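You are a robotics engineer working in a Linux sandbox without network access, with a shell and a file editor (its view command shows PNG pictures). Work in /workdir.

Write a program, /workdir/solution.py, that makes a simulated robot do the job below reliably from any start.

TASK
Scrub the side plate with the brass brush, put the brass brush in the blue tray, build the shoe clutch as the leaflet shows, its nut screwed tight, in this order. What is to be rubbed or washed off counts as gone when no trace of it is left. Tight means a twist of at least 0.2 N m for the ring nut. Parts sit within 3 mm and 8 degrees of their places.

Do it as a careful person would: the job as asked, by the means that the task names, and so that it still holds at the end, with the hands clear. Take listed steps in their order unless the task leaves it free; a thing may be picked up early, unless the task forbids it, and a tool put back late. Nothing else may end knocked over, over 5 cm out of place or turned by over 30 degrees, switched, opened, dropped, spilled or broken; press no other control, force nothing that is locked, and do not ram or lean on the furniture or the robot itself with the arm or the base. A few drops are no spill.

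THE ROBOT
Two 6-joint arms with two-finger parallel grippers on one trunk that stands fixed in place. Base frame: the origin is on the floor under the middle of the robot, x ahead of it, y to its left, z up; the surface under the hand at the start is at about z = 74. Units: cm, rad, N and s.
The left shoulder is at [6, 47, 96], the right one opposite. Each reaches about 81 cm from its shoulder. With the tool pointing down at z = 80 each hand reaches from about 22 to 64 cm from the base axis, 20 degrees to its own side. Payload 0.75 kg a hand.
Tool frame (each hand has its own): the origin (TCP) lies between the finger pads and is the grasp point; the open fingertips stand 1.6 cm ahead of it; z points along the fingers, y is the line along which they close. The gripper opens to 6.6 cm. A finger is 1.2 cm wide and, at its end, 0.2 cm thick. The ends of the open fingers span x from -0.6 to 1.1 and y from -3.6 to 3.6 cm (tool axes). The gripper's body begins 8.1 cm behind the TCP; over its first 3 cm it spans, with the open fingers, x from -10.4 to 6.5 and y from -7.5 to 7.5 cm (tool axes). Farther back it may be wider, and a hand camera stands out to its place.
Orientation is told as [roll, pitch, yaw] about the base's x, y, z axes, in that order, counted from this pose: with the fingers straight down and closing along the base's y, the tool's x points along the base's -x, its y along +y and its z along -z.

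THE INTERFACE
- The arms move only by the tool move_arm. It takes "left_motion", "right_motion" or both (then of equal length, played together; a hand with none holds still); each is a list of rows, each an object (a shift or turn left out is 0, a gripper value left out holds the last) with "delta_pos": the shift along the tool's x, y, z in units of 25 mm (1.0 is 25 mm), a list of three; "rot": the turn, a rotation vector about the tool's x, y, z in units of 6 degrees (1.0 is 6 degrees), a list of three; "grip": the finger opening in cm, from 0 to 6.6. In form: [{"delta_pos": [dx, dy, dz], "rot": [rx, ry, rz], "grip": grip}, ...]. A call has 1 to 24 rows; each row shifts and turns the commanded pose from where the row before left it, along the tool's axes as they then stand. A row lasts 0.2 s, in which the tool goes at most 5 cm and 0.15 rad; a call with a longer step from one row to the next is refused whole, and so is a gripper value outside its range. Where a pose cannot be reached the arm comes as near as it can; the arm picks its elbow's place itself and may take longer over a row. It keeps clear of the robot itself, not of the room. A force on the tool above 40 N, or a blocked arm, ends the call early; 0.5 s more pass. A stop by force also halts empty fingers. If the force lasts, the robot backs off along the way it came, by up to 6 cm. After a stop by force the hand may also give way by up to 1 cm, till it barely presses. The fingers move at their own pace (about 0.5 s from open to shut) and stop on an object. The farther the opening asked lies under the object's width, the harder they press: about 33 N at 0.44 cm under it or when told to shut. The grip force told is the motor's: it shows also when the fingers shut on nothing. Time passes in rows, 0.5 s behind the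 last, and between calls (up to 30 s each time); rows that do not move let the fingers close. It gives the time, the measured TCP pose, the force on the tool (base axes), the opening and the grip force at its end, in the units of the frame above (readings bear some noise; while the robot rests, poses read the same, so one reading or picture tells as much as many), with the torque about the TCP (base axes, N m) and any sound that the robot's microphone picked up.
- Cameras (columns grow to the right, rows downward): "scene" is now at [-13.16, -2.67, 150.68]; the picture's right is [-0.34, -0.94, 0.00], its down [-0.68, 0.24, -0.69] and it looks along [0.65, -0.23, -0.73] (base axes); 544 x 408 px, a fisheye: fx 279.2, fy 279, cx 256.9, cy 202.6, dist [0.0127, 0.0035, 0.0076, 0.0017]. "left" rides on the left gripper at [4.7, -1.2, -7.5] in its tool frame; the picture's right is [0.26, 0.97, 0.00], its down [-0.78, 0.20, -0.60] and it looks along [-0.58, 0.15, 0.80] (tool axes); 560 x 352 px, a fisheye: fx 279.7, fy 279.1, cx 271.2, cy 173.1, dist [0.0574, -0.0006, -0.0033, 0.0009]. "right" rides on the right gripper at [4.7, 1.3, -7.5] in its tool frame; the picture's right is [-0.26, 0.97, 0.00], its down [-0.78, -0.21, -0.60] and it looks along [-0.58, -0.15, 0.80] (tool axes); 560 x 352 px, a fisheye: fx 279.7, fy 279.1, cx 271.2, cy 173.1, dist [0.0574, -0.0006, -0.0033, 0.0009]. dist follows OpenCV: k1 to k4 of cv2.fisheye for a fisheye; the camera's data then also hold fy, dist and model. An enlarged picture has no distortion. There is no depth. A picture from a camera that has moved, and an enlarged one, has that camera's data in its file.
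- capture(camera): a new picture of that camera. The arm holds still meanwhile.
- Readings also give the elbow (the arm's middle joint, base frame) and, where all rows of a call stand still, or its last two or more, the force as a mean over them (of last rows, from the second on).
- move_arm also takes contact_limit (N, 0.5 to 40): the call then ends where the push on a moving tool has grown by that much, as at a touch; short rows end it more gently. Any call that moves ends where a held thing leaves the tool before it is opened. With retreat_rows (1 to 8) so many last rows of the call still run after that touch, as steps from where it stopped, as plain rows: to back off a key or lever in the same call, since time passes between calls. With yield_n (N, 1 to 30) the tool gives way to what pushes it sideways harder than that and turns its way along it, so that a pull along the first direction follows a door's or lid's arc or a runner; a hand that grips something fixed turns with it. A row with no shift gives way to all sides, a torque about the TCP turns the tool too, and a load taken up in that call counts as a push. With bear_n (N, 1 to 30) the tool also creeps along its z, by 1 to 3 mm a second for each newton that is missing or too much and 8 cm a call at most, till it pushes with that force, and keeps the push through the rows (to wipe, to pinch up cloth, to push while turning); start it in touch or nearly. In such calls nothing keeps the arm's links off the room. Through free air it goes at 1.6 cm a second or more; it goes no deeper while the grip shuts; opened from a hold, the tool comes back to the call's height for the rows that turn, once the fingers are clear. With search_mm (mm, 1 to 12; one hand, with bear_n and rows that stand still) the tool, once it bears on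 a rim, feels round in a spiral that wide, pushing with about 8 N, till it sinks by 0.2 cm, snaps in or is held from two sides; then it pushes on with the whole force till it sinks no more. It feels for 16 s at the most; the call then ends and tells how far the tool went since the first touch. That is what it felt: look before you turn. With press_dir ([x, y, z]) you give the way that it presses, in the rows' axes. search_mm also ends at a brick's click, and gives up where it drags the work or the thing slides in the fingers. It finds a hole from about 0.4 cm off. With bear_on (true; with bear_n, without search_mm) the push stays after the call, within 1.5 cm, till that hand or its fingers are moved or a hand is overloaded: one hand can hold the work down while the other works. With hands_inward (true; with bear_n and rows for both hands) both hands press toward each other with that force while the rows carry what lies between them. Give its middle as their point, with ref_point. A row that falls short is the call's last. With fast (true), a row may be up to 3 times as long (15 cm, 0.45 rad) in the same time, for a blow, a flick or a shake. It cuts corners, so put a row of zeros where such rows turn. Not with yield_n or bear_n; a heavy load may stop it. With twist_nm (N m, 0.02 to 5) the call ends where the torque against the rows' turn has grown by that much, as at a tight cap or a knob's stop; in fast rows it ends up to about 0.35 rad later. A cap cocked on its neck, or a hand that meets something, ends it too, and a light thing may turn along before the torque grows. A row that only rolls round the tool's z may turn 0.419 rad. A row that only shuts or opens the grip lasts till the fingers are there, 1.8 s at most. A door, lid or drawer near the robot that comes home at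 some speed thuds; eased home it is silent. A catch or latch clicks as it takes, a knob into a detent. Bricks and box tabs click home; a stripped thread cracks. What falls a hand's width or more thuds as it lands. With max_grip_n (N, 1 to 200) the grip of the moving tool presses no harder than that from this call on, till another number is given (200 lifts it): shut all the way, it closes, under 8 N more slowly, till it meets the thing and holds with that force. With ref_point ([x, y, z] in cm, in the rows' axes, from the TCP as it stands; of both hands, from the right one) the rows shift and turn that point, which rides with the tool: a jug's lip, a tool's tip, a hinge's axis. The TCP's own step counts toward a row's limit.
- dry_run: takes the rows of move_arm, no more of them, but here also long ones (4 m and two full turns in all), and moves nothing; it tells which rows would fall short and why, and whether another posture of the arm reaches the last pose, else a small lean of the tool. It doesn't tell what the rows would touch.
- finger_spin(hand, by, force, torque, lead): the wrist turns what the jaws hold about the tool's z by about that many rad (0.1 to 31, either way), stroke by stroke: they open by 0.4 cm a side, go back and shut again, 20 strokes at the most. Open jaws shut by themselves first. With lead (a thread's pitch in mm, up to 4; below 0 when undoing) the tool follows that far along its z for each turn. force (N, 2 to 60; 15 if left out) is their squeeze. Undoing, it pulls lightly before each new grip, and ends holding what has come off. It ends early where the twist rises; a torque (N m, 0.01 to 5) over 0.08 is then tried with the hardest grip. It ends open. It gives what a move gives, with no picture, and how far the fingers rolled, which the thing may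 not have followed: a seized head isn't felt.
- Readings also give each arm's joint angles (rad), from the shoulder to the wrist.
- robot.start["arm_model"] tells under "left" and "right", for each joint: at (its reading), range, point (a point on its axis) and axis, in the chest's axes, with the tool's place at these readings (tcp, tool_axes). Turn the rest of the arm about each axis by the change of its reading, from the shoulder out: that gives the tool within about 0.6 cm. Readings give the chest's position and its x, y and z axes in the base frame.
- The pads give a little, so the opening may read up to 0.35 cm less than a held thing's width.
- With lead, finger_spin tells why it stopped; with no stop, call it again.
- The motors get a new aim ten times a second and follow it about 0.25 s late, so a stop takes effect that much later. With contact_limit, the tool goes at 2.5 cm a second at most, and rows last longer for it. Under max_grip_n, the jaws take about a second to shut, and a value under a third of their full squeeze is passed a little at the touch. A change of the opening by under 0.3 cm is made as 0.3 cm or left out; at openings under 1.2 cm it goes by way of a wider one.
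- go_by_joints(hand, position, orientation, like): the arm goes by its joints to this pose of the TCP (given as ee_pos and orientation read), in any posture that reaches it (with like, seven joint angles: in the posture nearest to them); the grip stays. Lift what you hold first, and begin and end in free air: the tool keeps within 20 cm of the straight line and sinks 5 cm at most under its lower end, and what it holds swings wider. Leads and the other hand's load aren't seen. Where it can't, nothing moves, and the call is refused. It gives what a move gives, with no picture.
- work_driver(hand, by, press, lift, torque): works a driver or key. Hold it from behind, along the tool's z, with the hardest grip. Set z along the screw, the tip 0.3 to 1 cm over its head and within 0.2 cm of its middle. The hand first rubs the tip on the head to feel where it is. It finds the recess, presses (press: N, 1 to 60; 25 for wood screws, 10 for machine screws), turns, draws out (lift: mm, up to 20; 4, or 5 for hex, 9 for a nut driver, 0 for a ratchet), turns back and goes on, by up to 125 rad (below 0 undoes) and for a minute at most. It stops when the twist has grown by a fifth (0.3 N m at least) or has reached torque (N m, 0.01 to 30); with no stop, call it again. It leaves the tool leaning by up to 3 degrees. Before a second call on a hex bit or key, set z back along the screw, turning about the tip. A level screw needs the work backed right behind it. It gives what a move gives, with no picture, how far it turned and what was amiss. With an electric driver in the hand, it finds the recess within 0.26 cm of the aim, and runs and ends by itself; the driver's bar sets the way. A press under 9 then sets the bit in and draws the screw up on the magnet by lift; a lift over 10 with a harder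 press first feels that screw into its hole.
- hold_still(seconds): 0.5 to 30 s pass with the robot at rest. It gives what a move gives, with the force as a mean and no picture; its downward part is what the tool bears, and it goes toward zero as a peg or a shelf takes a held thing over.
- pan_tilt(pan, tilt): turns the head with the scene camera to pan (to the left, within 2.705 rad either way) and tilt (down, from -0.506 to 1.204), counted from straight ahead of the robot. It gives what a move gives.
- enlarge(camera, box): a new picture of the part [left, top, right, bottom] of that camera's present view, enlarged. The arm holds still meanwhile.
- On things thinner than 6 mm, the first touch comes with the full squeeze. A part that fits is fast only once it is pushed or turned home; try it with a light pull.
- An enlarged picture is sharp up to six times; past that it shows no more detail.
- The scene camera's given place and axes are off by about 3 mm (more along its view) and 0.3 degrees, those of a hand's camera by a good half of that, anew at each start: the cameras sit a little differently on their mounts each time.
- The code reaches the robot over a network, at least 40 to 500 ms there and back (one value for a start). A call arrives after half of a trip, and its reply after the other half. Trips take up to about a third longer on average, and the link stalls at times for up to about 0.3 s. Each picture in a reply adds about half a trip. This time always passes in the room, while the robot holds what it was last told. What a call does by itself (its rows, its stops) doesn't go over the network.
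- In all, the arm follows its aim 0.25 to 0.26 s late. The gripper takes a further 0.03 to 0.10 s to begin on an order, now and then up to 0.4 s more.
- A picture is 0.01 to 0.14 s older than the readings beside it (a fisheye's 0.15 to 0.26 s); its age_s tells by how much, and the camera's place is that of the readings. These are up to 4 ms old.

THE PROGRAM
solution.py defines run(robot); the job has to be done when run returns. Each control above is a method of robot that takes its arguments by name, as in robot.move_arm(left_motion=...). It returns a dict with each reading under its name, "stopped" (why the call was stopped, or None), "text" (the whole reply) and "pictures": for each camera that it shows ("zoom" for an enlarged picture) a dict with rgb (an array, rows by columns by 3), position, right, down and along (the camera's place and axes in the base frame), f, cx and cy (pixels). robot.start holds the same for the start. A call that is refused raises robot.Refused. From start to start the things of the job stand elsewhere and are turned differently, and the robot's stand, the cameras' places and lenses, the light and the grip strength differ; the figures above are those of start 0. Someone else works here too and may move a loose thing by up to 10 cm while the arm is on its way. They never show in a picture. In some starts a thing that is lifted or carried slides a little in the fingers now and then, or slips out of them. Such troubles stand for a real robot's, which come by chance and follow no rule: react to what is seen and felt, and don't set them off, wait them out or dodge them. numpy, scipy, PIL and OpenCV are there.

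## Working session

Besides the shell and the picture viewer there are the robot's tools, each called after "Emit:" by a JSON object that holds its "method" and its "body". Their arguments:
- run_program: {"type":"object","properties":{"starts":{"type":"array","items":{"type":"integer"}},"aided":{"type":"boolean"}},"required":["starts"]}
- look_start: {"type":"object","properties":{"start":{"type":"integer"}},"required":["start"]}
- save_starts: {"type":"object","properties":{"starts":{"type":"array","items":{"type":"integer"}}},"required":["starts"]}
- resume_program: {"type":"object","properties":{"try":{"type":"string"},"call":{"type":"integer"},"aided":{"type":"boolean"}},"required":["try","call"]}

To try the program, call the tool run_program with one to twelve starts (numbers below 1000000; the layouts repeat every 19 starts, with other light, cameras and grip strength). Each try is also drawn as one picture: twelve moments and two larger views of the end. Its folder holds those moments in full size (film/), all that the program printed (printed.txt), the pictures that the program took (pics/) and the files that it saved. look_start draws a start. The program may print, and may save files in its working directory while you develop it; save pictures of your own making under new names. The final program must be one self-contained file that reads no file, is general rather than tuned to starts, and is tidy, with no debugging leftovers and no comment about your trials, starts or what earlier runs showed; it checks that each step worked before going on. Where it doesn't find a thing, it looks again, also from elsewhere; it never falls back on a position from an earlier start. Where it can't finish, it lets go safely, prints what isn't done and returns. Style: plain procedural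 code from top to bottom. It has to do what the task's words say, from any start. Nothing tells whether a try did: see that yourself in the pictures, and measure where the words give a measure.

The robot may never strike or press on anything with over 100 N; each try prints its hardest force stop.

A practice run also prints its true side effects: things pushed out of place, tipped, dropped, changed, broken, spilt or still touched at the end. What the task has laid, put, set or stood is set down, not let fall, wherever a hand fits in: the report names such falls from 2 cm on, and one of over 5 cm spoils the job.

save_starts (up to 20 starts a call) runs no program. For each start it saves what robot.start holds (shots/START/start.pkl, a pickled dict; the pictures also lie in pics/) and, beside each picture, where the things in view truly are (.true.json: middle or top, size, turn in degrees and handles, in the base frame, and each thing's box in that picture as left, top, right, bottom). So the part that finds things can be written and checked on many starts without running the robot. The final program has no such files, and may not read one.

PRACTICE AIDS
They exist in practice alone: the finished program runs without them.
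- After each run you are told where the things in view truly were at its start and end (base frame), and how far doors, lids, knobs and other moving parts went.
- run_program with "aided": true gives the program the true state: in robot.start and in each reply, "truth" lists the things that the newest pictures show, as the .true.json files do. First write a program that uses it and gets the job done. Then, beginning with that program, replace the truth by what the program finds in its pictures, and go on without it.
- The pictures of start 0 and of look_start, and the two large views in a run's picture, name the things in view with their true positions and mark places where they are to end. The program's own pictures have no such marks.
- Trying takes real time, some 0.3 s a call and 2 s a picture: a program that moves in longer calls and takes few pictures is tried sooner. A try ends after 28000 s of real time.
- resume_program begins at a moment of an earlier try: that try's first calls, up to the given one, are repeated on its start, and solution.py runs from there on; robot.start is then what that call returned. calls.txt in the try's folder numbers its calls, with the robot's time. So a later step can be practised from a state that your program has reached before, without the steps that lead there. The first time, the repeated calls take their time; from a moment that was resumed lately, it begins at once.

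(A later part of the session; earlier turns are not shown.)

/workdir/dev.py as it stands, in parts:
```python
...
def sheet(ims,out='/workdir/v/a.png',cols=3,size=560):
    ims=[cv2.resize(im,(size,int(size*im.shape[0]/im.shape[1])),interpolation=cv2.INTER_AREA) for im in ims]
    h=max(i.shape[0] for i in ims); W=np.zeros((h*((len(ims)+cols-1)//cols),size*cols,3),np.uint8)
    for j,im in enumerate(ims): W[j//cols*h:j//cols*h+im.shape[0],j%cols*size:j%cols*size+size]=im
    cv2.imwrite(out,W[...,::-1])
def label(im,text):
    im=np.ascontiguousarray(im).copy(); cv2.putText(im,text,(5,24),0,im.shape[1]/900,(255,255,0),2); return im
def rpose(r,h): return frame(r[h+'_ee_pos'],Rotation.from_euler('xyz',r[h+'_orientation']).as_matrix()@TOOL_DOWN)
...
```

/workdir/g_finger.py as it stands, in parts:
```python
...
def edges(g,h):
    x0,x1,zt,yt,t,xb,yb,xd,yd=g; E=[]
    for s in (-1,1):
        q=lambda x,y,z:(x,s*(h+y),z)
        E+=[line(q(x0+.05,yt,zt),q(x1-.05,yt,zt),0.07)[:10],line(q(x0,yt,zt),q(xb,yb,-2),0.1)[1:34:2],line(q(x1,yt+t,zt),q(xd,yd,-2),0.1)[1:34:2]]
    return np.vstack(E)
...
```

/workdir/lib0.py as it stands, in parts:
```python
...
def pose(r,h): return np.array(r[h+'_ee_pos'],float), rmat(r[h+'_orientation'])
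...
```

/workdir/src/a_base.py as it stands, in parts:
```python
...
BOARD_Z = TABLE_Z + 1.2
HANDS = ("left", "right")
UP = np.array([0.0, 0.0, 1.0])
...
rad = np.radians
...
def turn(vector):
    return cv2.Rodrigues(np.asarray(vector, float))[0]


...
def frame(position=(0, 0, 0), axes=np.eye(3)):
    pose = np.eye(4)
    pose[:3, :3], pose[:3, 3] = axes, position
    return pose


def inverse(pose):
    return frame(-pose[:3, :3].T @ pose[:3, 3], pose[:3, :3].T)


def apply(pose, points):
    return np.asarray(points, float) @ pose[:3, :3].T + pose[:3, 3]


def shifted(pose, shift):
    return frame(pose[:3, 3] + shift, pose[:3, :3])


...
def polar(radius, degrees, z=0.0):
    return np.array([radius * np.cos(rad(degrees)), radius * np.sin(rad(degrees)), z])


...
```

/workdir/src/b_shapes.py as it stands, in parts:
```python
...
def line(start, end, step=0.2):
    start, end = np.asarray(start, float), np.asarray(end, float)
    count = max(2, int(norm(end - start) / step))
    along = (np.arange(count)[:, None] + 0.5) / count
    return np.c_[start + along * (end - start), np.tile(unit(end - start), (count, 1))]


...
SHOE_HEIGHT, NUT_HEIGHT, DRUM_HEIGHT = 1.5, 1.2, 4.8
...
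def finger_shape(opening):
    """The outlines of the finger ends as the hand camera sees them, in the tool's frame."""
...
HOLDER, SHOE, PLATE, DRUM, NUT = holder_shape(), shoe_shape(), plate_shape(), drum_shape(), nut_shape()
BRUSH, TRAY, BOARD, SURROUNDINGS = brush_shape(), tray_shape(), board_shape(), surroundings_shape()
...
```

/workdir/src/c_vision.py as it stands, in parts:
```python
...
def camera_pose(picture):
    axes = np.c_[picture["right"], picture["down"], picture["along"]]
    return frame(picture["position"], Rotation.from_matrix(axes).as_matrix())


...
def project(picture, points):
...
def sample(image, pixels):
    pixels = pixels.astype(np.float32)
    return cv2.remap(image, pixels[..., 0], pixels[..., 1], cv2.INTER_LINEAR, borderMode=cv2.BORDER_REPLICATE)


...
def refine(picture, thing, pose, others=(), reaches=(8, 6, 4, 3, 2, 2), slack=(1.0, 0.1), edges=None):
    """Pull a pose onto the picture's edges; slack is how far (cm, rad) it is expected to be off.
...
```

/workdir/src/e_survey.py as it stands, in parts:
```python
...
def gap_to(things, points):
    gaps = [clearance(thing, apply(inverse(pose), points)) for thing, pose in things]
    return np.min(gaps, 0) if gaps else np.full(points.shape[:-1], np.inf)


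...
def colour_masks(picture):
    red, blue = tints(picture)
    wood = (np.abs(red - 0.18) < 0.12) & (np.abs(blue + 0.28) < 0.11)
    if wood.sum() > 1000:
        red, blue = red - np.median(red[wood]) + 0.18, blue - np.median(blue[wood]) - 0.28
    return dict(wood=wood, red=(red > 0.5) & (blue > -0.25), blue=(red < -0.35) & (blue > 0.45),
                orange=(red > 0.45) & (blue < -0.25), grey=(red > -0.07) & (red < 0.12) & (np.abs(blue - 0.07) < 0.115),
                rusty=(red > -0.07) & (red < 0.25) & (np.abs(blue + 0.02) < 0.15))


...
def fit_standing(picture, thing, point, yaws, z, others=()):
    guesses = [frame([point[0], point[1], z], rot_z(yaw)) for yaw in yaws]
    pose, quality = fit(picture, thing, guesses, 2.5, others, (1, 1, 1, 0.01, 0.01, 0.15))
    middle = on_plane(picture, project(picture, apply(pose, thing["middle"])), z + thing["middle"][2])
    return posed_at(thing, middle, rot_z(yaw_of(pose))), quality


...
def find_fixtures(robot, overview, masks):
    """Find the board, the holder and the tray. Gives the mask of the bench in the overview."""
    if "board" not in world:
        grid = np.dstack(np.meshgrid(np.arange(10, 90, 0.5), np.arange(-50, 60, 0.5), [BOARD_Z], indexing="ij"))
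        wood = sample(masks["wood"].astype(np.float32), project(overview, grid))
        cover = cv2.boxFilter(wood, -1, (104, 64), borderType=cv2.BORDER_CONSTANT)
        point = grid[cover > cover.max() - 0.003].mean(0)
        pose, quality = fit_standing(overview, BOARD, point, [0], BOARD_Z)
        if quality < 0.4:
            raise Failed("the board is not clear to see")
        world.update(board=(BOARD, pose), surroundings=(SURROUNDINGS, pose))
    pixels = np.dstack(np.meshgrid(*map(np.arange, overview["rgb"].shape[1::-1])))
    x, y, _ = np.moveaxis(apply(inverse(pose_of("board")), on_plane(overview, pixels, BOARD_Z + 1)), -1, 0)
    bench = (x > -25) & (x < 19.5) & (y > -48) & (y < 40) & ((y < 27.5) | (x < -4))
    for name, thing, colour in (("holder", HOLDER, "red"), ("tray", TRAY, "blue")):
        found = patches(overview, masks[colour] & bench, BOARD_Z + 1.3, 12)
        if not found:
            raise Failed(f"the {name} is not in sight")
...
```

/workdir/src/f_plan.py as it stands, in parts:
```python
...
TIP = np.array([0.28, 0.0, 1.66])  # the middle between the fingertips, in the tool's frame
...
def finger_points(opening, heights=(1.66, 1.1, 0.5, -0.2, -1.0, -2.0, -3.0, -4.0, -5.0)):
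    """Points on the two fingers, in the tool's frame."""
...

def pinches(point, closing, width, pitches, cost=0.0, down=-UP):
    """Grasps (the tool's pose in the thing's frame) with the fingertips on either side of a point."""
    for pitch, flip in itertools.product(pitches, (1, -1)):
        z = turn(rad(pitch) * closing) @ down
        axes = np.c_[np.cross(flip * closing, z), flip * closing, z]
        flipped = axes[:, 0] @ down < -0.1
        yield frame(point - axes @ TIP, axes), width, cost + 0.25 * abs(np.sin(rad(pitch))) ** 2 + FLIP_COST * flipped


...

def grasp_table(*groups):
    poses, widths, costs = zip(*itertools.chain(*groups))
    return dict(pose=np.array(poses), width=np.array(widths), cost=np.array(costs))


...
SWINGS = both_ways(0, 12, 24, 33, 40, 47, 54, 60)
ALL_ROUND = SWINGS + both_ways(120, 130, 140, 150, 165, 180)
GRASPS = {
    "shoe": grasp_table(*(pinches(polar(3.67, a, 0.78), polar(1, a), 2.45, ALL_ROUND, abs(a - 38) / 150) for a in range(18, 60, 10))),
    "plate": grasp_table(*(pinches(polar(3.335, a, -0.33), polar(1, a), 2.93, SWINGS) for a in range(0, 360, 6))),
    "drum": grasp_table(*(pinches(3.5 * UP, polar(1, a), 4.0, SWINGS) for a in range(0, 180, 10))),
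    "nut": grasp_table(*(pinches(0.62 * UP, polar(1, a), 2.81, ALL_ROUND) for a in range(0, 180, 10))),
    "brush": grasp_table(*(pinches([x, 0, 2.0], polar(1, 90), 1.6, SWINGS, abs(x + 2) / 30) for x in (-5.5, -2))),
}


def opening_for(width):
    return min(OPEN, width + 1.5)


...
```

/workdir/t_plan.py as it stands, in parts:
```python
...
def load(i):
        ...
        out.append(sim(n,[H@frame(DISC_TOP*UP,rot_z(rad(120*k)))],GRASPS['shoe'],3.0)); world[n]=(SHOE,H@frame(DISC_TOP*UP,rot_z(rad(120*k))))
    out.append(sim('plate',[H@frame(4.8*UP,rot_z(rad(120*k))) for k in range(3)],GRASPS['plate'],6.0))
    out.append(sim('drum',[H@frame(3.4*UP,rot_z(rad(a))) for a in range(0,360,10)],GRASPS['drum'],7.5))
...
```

```bash
cd /workdir && cat > t.py <<'E'
from dev import *
ims=[]
for i in (15,6,18,9):
    f=sorted(glob.glob(f'runs/00[67]_start{i}/log.pkl'))[-1]; pics=[e.get('pic',e) for e in pickle.load(open(f,'rb'))]
    o=pics[1]; m=colour_masks(o)
    im=o['rgb'].copy(); im[m['wood']]=(im[m['wood']]*0.5+[120,0,120]).astype(np.uint8); ims.append(im)
    grid = np.dstack(np.meshgrid(np.arange(10, 90, 0.5), np.arange(-50, 60, 0.5), [BOARD_Z], indexing="ij"))
    wood = sample(m["wood"].astype(np.float32), project(o, grid))
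    cover = cv2.boxFilter(wood, -1, (104, 64), borderType=cv2.BORDER_CONSTANT)
    point = grid[cover > cover.max() - 0.003].mean(0)
    print(i,point,[(dx,)+(lambda p,q:(p[:2,3].round(1),round(q,2)))(*fit_standing(o,BOARD,point+[dx,0,0],[0],BOARD_Z)) for dx in (-4,0,4)])
sheet(ims,cols=4,size=420)
E
python3 t.py
```

```text
15 [43.83 13.67 75.2 ] [(-4, array([38.2, 14. ]), 0.57), (0, array([46.8, 13.6]), 0.61), (4, array([48.1, 13.2]), 0.62)]
6 [53.  -6.5 75.2] [(-4, array([52.1, -7.7]), 0.66), (0, array([52.8, -6.9]), 0.85), (4, array([53.2, -6.3]), 0.6)]
18 [52.75  3.25 75.2 ] [(-4, array([51.9,  3.3]), 0.52), (0, array([53.1,  3.1]), 0.76), (4, array([53.7,  3.9]), 0.53)]
9 [48.  -8.  75.2] [(-4, array([42.6, -6.8]), 0.54), (0, array([48.6, -7.9]), 0.85), (4, array([49.3, -6.7]), 0.43)]
```

View /workdir/v/a.png

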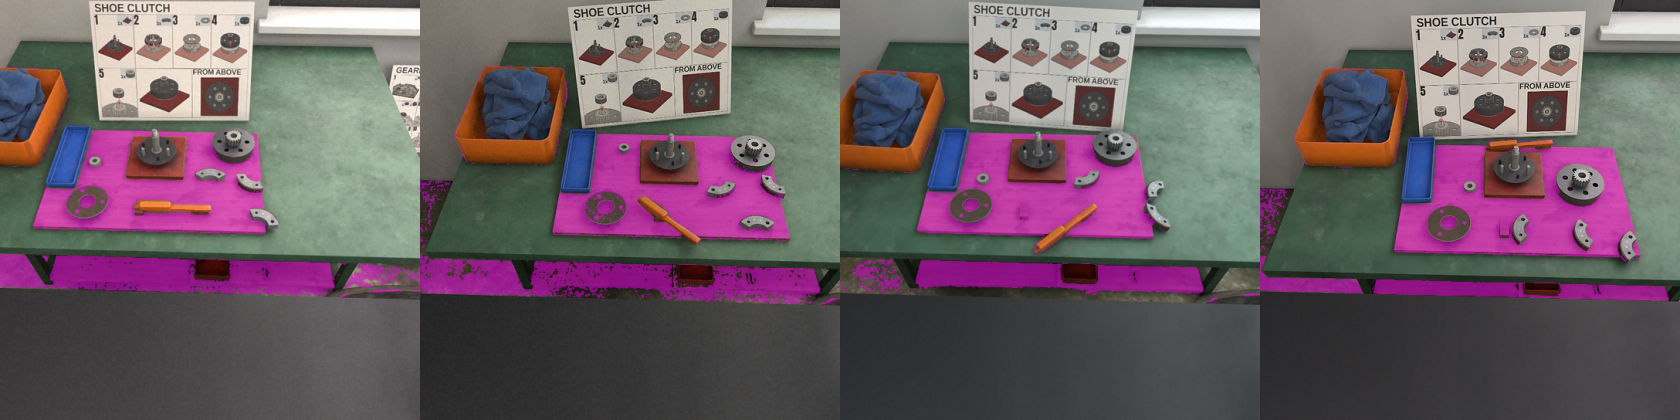

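```bash
cd /workdir && python3 - <<'E'
s=open('src/e_survey.py').read()
s=s.replace('''        wood = sample(masks["wood"].astype(np.float32), project(overview, grid))''','''        wood = sample(masks["wood"] - np.float32(2) * masks["green"], project(overview, grid))''')
s=s.replace('''    return dict(wood=wood, red=''','''    return dict(wood=wood, green=(red < -0.08) & (blue < 0), red=''')
s=s.replace('''        pose, quality = fit_standing(overview, BOARD, point, [0], BOARD_Z)
''','''        pose, quality = fit_standing(overview, BOARD, point, [0], BOARD_Z)
        print("board",pose[:2,3],quality) if 'DEV' in globals() else 0
''')
open('src/e_survey.py','w').write(s)
E
echo "DEV=1" >> dev.py; python3 t_survey.py 0 1 2 3 4 5 6 7 8 9 10 11 12 14 15 18 | cut -c1-70; sed -i '/print("board"/d' src/e_survey.py; sed -i '/^DEV=1/d' dev.py
```

```text
board [47.62  3.06] 0.7499792050951174
0 2s 7 missing [] ['brush d0.5 y1 t3']
board [47.9  -1.86] 0.8294512957793426
1 2s 8 missing [] ['brush d0.2 y-0 t-4']
board [47.86  3.49] 0.789089367618332
2 1s 6 missing [] ['tray d0.7 y-0 t0']
board [48.03  8.81] 0.8519758511147809
3 1s 6 missing [] ['tray d0.7 y0 t0', 'brush d0.4 y1 t4']
board [48.06  3.19] 0.7981971167563422
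4 3s 5 missing [] []
board [42.91 -2.14] 0.8434607942950676
5 1s 6 missing [] []
board [52.8  -6.87] 0.8498845094414175
6 1s 6 missing [] ['brush d0.1 y0 t5']
board [48.14 -6.89] 0.8886949560325729
7 2s 6 missing [] ['brush d0.4 y-1 t4']
board [47.91  2.65] 0.7853395715573803
8 1s 6 missing [] []
board [48.58 -7.85] 0.851823129999509
9 1s 6 missing [] ['holder d1.2 y-0 t0', 'tray d1.1 y0 t0', 'plate d0.
board [48.38  2.66] 0.8131828653361162
10 2s 5 missing [] ['holder d0.8 y-0 t0', 'tray d0.9 y-0 t0', 'plate d
board [47.83 -1.78] 0.8496718484464955
11 1s 7 missing [] ['brush d1.3 y-1 t11', 'shoe 3 d0.2 y0 t6']
board [47.97  3.56] 0.8536189930458863
12 1s 4 missing [] []
board [48.19 -1.79] 0.8264596003104084
14 2s 5 missing [] []
board [54.05 13.59] 0.84857604941394
15 1s 3 missing [] ['holder d1.2 y0 t0', 'tray d1.5 y-0 t0', 'plate d1
board [53.08  3.1 ] 0.7617506837314098
18 1s 3 missing [] []
```

```bash
cd /workdir && df -h . | tail -1 && cat > t.py <<'E'
from dev import *
L=pickle.load(open('runs/004_start3/log.pkl','rb'))
ims=[label(L[k]['pic']['rgb'],L[k]['tag']) for k in (11,13,14,15,17,18,23,25,27)]
sheet(ims,out='v/b.png',cols=3,size=540)
print({k:v for k,v in L[11]['pic'].items() if k!='rgb'})
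print(L[11]['r']['text'] if 'r' in L[11] else L[11].keys())
E
python3 t.py; sed -n 1,12p runs/005_start7/calls.txt | cut -c1-250
```

```text
/dev/vda        252G  1.9G   80G   3% /
{'position': array([28.73, 19.95, 92.33]), 'right': array([-0.26,  0.97, -0.01]), 'down': array([0.77, 0.21, 0.6 ]), 'along': array([ 0.58,  0.15, -0.8 ]), 'f': 787.9, 'cx': 269.1, 'cy': 365.3, 'age_s': 0.223}
t: 33.5
left_ee_pos: [33.52, 21.21, 84.86]
left_orientation: [-0.007, -0.009, 0.005]
left_contact_force: [-0.5, 1.3, 2.2]
left_mean force: [-1.25, 1.51, 2.31]
left_torque: [-0.26, -0.18, 0.03]
left_grip_width: 6.61
left_grip_force: 0.0
left_joint angles: [0.754, 0.274, 0.0, 1.96, -0.002, 0.897, 0.759]
left_elbow: [16.1, 37.52, 123.3]
right_ee_pos: [29.83, -39.79, 99.94]
right_orientation: [0.016, 0.004, 0.295]
right_contact_force: [2.8, 0.5, -0.4]
right_mean force: [2.86, 1.19, -0.05]
right_torque: [-0.07, 0.02, -0.04]
right_grip_width: 6.61
right_grip_force: 0.1
right_joint angles: [0.281, -0.339, 0.0, 2.124, 0.016, 1.361, -0.017]
right_elbow: [1.8, -48.19, 126.29]
chest position: [0.0, 0.01, 96.0]
chest axes: [[1.0, 0.0, 0.0], [0.0, 1.0, 0.0], [0.0, 0.0, 1.0]]
head pan, tilt: [0.049, 0.848]
1 2.7 s move_arm
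2 4.1 s move_arm
3 5.5 s pan_tilt
4 7.9 s move_arm
5 9.2 s move_arm
6 11.5 s hold_still
7 13.8 s hold_still
8 14.0 s enlarge
9 15.2 s move_arm
10 16.1 s move_arm
11 17.1 s move_arm
12 18.2 s move_arm
```

View /workdir/v/b.png

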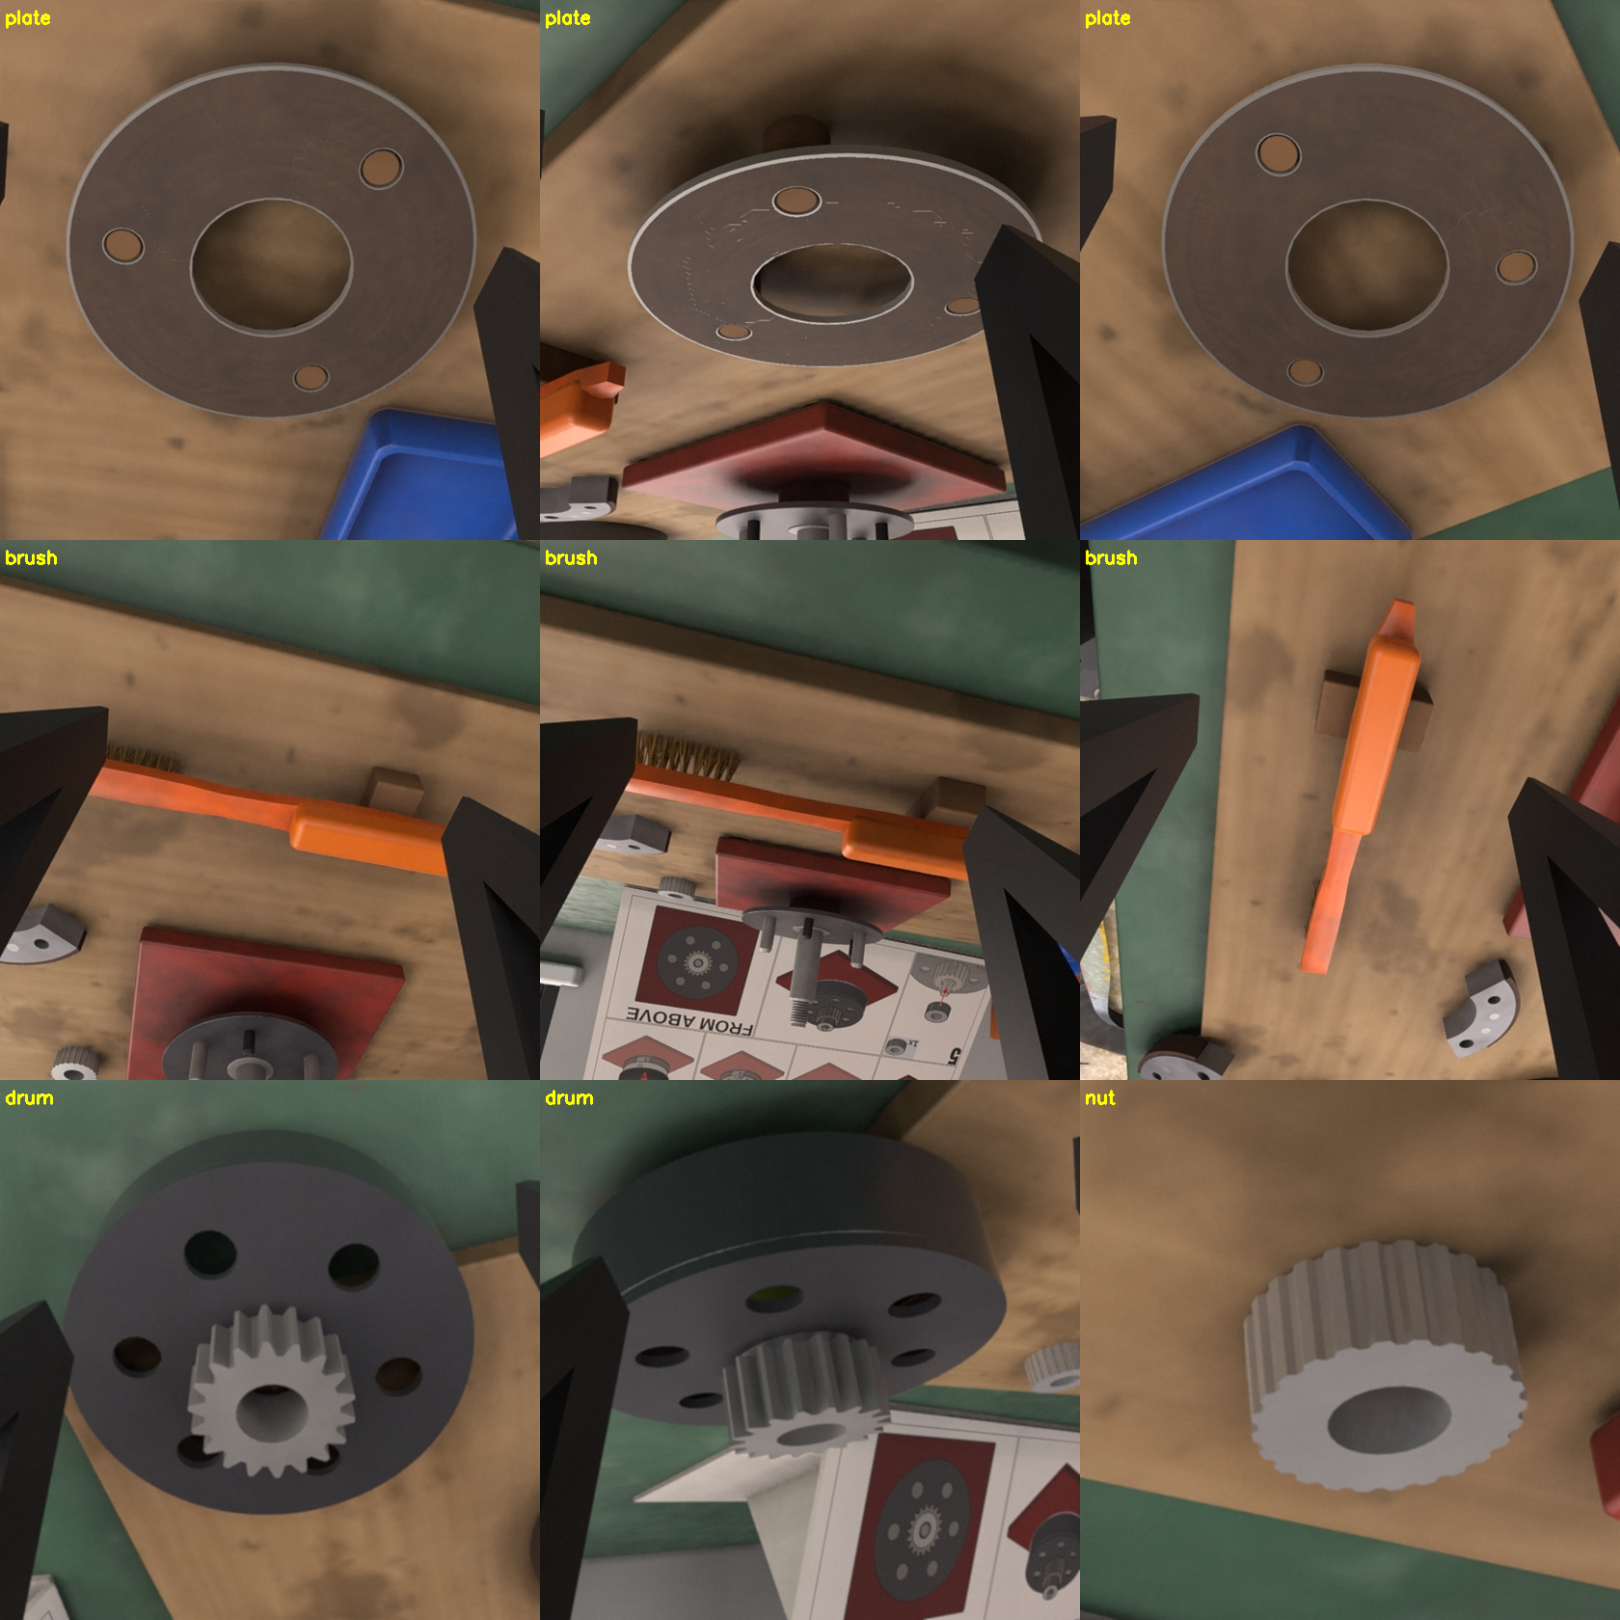

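```bash
cd /workdir && python3 - <<'E'
s=open('src/f_plan.py').read()
old=s[s.index('def pinches('):s.index('def grasp_table')]
new='''PAD = np.vstack([line(a, b, 0.05)[:, :3] for a, b in itertools.pairwise([(-1.5, 0, -2), (-0.205, 0, 1.66), (0.757, 0, 1.66), (1.51, 0, -2)])])


def pinches(point, closing, width, pitches, cost=0.0, hollow=None):
    """Grasps (the tool's pose in the thing's frame) with the pads on either side of a point.

    hollow is the radius and height of a wall's inner side, on which a pad bears with both its edges."""
    ahead = np.cross(UP, closing)
    for pitch, flip in itertools.product(rad(pitches), (1, -1)):
        z = turn(pitch * closing) @ -UP
        axes = np.c_[np.cross(flip * closing, z), flip * closing, z]
        pose, shift, extra = frame(point - axes @ TIP, axes), 0.6 * np.sin(pitch) * ahead, 0.0
        if hollow:
            pad = apply(pose, PAD)
            span = pad[(pad[:, 2] > 0) & (pad[:, 2] < hollow[1])] @ ahead
            extra = hollow[0] - np.sqrt(hollow[0] ** 2 - np.ptp(span) ** 2 / 4)
            shift = -(span.min() + span.max()) / 2 * ahead - extra / 2 * closing
        yield shifted(pose, shift), round(width + extra, 1), cost + 0.25 * np.sin(pitch) ** 2 + 0.1 * (axes[2, 0] > 0.1)


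'''
s=s.replace(old,new)
old=s[s.index('GRASPS = {'):s.index('def opening_for')]
new='''GRASPS = {
    "shoe": grasp_table(*(pinches(polar(3.67, a, 0.8), polar(1, a), 2.45, ALL_ROUND, abs(a - 38) / 150, (2.443, SHOE_HEIGHT))
                          for a in range(22, 56, 8))),
    "plate": grasp_table(*(pinches(polar(3.335, a, -0.02), polar(1, a), 2.93, SWINGS, 0, (1.87, 0.2)) for a in range(0, 360, 6))),
    "drum": grasp_table(*(pinches(3.45 * UP, polar(1, a), 4.0, SWINGS) for a in range(0, 180, 10))),
    "nut": grasp_table(*(pinches(0.62 * UP, polar(1, a), 2.81, ALL_ROUND) for a in range(0, 180, 10))),
    "brush": grasp_table(*(pinches([x, 0, 2.0], polar(1, 90), 1.6, SWINGS, abs(x + 2) / 30) for x in (-5.5, -2))),
}


'''
s=s.replace(old,new)
open('src/f_plan.py','w').write(s)
E
python3 --version; cat > t.py <<'E'
from dev import *
for n in ('shoe','plate','nut'):
    g=GRASPS[n]
    for k in range(0,30,1):
        P=g['pose'][k]
        if P[2,0]<=0.1 and k<16: print(n,round(np.degrees(np.arccos(-P[2,2]))),apply(P,TIP),P[:3,2],g['width'][k])
X=[]
for h in HANDS:
  for i in range(19):
    s=pickle.load(open(f'shots/{i}/start.pkl','rb')); p=s['pictures'][h]; T=rpose(s,h)
    pose,q=refine(p,finger_shape(s[h+'_grip_width']),T,reaches=(8,6,5,4,3,2,2),slack=(0.3,0.0003))
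    m=inverse(pose)@camera_pose(p); X.append(np.r_[m[:3,3],q])
X=np.array(X); print(X[:19].T,X[19:].T,sep='\n')
E
python3 t.py; sed -i 's/H@frame(4.8\*UP,rot_z(rad(120\*k)))/H@frame(5.2*UP,rot_z(rad(120*k)))/' t_plan.py; python3 t_plan.py 0 6 7 15 18
```

```text
Python 3.13.15
shoe 60 [ 3.61 -0.34  0.8 ] [ 0.32 -0.8  -0.5 ] 3.4
shoe 54 [3.62 0.18 0.8 ] [ 0.3  -0.75 -0.59] 2.9
shoe 47 [3.58 0.53 0.8 ] [ 0.27 -0.68 -0.68] 2.8
shoe 40 [3.54 0.76 0.8 ] [ 0.24 -0.6  -0.77] 2.7
shoe 33 [3.5  0.91 0.8 ] [ 0.2  -0.5  -0.84] 2.6
shoe 24 [3.46 1.06 0.8 ] [ 0.15 -0.38 -0.91] 2.6
shoe 12 [3.41 1.24 0.8 ] [ 0.08 -0.19 -0.98] 2.5
shoe 0 [3.34 1.41 0.8 ] [ 0.  0. -1.] 2.5
shoe 0 [3.38 1.3  0.8 ] [ 0.  0. -1.] 2.5
plate 60 [ 3.15 -1.01 -0.02] [ 0.   -0.87 -0.5 ] 3.3
plate 54 [ 3.23 -0.72 -0.02] [ 0.   -0.81 -0.59] 3.1
plate 47 [ 3.26 -0.54 -0.02] [ 0.   -0.73 -0.68] 3.1
plate 40 [ 3.28 -0.39 -0.02] [ 0.   -0.64 -0.77] 3.0
plate 33 [ 3.29 -0.27 -0.02] [ 0.   -0.54 -0.84] 3.0
plate 24 [ 3.29 -0.15 -0.02] [ 0.   -0.41 -0.91] 3.0
plate 12 [ 3.29 -0.06 -0.02] [ 0.   -0.21 -0.98] 3.0
plate 0 [ 3.3   0.02 -0.02] [ 0.  0. -1.] 3.0
plate 0 [ 3.3  -0.02 -0.02] [ 0.  0. -1.] 3.0
nut 60 [ 0.   -0.52  0.62] [ 0.   -0.87 -0.5 ] 2.8
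nut 54 [ 0.   -0.49  0.62] [ 0.   -0.81 -0.59] 2.8
nut 47 [ 0.   -0.44  0.62] [ 0.   -0.73 -0.68] 2.8
nut 40 [ 0.   -0.39  0.62] [ 0.   -0.64 -0.77] 2.8
nut 33 [ 0.   -0.33  0.62] [ 0.   -0.54 -0.84] 2.8
nut 24 [ 0.   -0.24  0.62] [ 0.   -0.41 -0.91] 2.8
nut 12 [ 0.   -0.12  0.62] [ 0.   -0.21 -0.98] 2.8
nut 0 [0.   0.   0.62] [ 0.  0. -1.] 2.8
nut 0 [0.   0.   0.62] [ 0.  0. -1.] 2.8
[[ 4.54  4.62  4.74  4.78  4.71  4.5   4.76  4.94  4.59  4.79  4.8   4.78  4.81  4.84  4.82  4.71  4.76  4.67  4.72]
 [-1.11 -1.25 -1.26 -1.18 -1.05 -1.31 -1.34 -1.43 -1.37 -1.23 -1.38 -1.27 -1.03 -1.24 -1.36 -1.22 -1.32 -1.24 -1.18]
 [-7.32 -7.57 -7.51 -7.54 -7.67 -7.45 -7.5  -7.52 -7.67 -7.39 -7.49 -7.56 -7.48 -7.5  -7.57 -7.84 -7.78 -7.55 -7.37]
 [ 0.91  0.94  0.92  0.91  0.9   0.36  0.87  0.92  0.94  0.95  0.92  0.96  0.95  0.86  0.88  0.94  0.95  0.91  0.92]]
[[ 4.63  4.5   4.72  4.63  4.84  4.38  4.7   4.47  4.71  4.56  4.62  4.77  4.57  4.51  4.57  4.88  4.65  4.84  4.73]
 [ 1.2   1.18  1.29  1.11  1.22  1.32  1.38  1.03  0.95  1.22  1.33  1.14  1.25  1.15  1.26  1.29  1.2   1.32  1.2 ]
 [-7.5  -7.53 -7.6  -7.56 -7.62 -7.3  -7.7  -7.37 -7.39 -7.56 -7.46 -7.51 -7.39 -7.48 -7.62 -7.57 -7.43 -7.83 -7.6 ]
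 [ 0.77  0.83  0.94  0.91  0.97  0.91  0.77  0.94  0.96  0.87  0.95  0.92  0.96  0.94  0.94  0.6   0.9   0.91  0.93]]
0 11s shoe 1: FAIL | shoe 2: FAIL | shoe 3: FAIL | plate: FAIL | drum: r 1.36 p33>33 | nut: l 1.41 p24>24
6 8s shoe 1: FAIL | shoe 2: FAIL | shoe 3: FAIL | plate: FAIL | drum: r 1.38 p33>33 | nut: l 0.83 p52>54
7 12s shoe 1: FAIL | shoe 2: FAIL | shoe 3: FAIL | plate: FAIL | drum: r 1.41 p24>24 | nut: l 1.12 p39>40
15 11s shoe 1: FAIL | shoe 2: FAIL | shoe 3: FAIL | plate: FAIL | drum: r 0.88 p40>40 via(51,-1), l 1.41 p24>24 | nut: l 1.41 p25>24
18 7s shoe 1: FAIL | shoe 2: FAIL | shoe 3: FAIL | plate: FAIL | drum: r 1.29 p54>54 | nut: l 1.38 p33>33/workdir/src/f_plan.py:53: RuntimeWarning: invalid value encountered in sqrt
  extra = hollow[0] - np.sqrt(hollow[0] ** 2 - np.ptp(span) ** 2 / 4)
/workdir/src/f_plan.py:53: RuntimeWarning: invalid value encountered in sqrt
  extra = hollow[0] - np.sqrt(hollow[0] ** 2 - np.ptp(span) ** 2 / 4)
```

```bash
cd /workdir && cat > t.py <<'E'
from dev import *
import warnings; warnings.simplefilter('ignore')
HS=[(HOLDER,np.eye(4))]
hs=np.arange(1.66,-5,-.3)
def gap(T,op): return gap_to(HS,apply(T,finger_points(op,hs).reshape(-1,3))).min()
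print('shoe')
for low in (0.5,0.8):
  for rel in (0.1,0.5,0.9):
    out=[]
    for p in (0,12,24,33,40,47,54):
        G=list(pinches(polar(3.67,38,low+.48*np.sin(rad(p))),polar(1,38),2.45,[p],0,(2.443,1.5)))
        G.sort(key=lambda g:g[2])
        out.append('%d: %.2f/%.2f w%.1f'%(p,*[gap(frame((0,0,3.3+rel))@g[0],g[1]+0.0) for g in G],G[0][1]))
    print(low,rel,' | '.join(out))
print('plate')
for low in (-0.15,-0.3):
  for rel in (0.1,0.55):
    out=[]
    for p in (0,12,24,33,40,47,54):
        G=list(pinches(polar(3.335,60,low+.48*np.sin(rad(p))),polar(1,60),2.93,[p],0,(1.87,.2)))
        G.sort(key=lambda g:g[2])
        out.append('%d: %.2f/%.2f w%.1f'%(p,*[gap(frame((0,0,4.8+rel))@g[0],g[1]+0.0) for g in G],G[0][1]))
    print(low,rel,' | '.join(out))
L=pickle.load(open('runs/005_start2/log.pkl','rb'))
sheet([L[k]['pic']['rgb'] for k in (0,3,6,1,4,7)],cols=3,size=560)
E
python3 t.py
```

```text
shoe
0.5 0.1 0: -0.30/-0.30 w2.6 | 12: -0.24/0.03 w2.6 | 24: -0.17/-0.46 w2.6 | 33: -0.36/-0.29 w2.6 | 40: -0.19/-0.26 w2.7 | 47: -0.16/-0.33 w2.7 | 54: -0.23/-0.73 w2.9
0.5 0.5 0: -0.30/-0.30 w2.6 | 12: -0.15/0.03 w2.6 | 24: -0.13/-0.46 w2.6 | 33: -0.32/-0.19 w2.6 | 40: -0.09/-0.23 w2.7 | 47: -0.14/-0.33 w2.7 | 54: -0.23/-0.71 w2.9
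0.5 0.9 0: -0.29/-0.29 w2.6 | 12: -0.13/0.05 w2.6 | 24: -0.06/-0.35 w2.6 | 33: -0.22/-0.12 w2.6 | 40: -0.06/-0.15 w2.7 | 47: -0.04/-0.28 w2.7 | 54: -0.15/-0.52 w2.9
0.8 0.1 0: -0.27/-0.27 w2.5 | 12: -0.12/0.08 w2.5 | 24: -0.20/-0.34 w2.5 | 33: -0.20/-0.13 w2.6 | 40: -0.03/0.03 w2.6 | 47: 0.08/0.04 w2.6 | 54: 0.12/-0.17 w2.7
0.8 0.5 0: -0.27/-0.27 w2.5 | 12: -0.06/0.08 w2.5 | 24: -0.11/-0.29 w2.5 | 33: -0.20/-0.02 w2.6 | 40: 0.06/0.04 w2.6 | 47: 0.11/0.04 w2.6 | 54: 0.12/-0.17 w2.7
0.8 0.9 0: -0.20/-0.20 w2.5 | 12: -0.06/0.11 w2.5 | 24: -0.00/-0.20 w2.5 | 33: -0.14/0.09 w2.6 | 40: 0.14/0.08 w2.6 | 47: 0.18/0.04 w2.6 | 54: 0.14/-0.17 w2.7
plate
-0.15 0.1 0: -0.43/-0.43 w3.0 | 12: -0.37/-0.17 w3.0 | 24: -0.26/-0.47 w3.0 | 33: -0.42/-0.32 w3.0 | 40: -0.24/-0.24 w3.0 | 47: -0.20/-0.14 w3.0 | 54: -0.08/-0.16 w3.0
-0.15 0.55 0: -0.34/-0.34 w3.0 | 12: -0.29/-0.09 w3.0 | 24: -0.26/-0.47 w3.0 | 33: -0.42/-0.21 w3.0 | 40: -0.14/-0.19 w3.0 | 47: -0.11/-0.14 w3.0 | 54: -0.08/-0.16 w3.0
-0.3 0.1 0: -0.45/-0.45 w3.0 | 12: -0.39/-0.14 w3.0 | 24: -0.26/-0.39 w3.0 | 33: -0.39/-0.40 w3.0 | 40: -0.34/-0.34 w3.0 | 47: -0.26/-0.26 w3.0 | 54: -0.21/-0.38 w3.1
-0.3 0.55 0: -0.35/-0.35 w3.0 | 12: -0.30/-0.14 w3.0 | 24: -0.26/-0.53 w3.0 | 33: -0.42/-0.29 w3.0 | 40: -0.23/-0.28 w3.0 | 47: -0.21/-0.26 w3.0 | 54: -0.21/-0.38 w3.1/workdir/src/f_plan.py:53: RuntimeWarning: invalid value encountered in sqrt
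  extra = hollow[0] - np.sqrt(hollow[0] ** 2 - np.ptp(span) ** 2 / 4)
```

View /workdir/v/a.png

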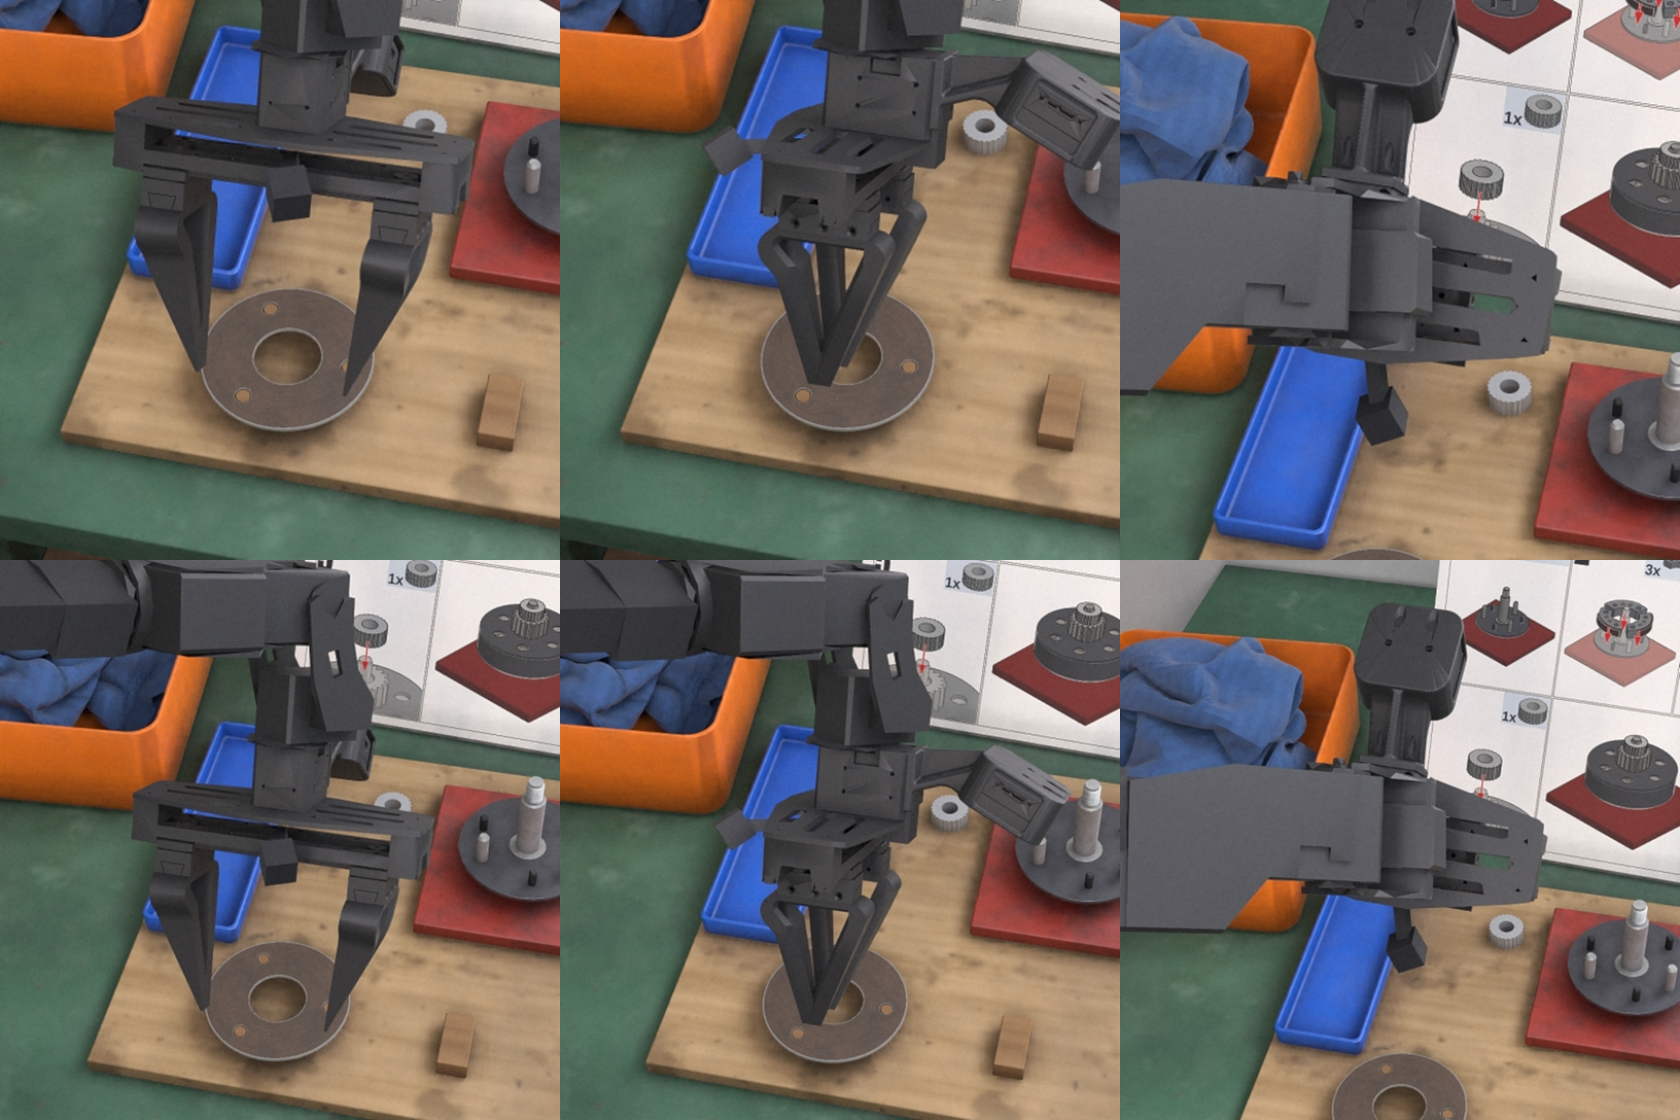

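```bash
cd /workdir && cat > t.py <<'E'
from dev import *
L=pickle.load(open('runs/005_start2/log.pkl','rb'))
ims=[]
im=L[3]['pic']['rgb'][140:420,140:420]; ims.append(np.clip((im/255.)**.6*300,0,255).astype(np.uint8))
im=L[0]['pic']['rgb'][140:440,80:500]; ims.append(np.clip((im/255.)**.6*300,0,255).astype(np.uint8))
for k in (2,5): ims.append(np.clip((L[k]['pic']['rgb']/255.)**.5*330,0,255).astype(np.uint8))
ims=[cv2.resize(i,None,fx=3,fy=3,interpolation=cv2.INTER_CUBIC) for i in ims]
sheet(ims,cols=2,size=850)
E
python3 t.py
```

```text
/workdir/src/f_plan.py:53: RuntimeWarning: invalid value encountered in sqrt
  extra = hollow[0] - np.sqrt(hollow[0] ** 2 - np.ptp(span) ** 2 / 4)
```

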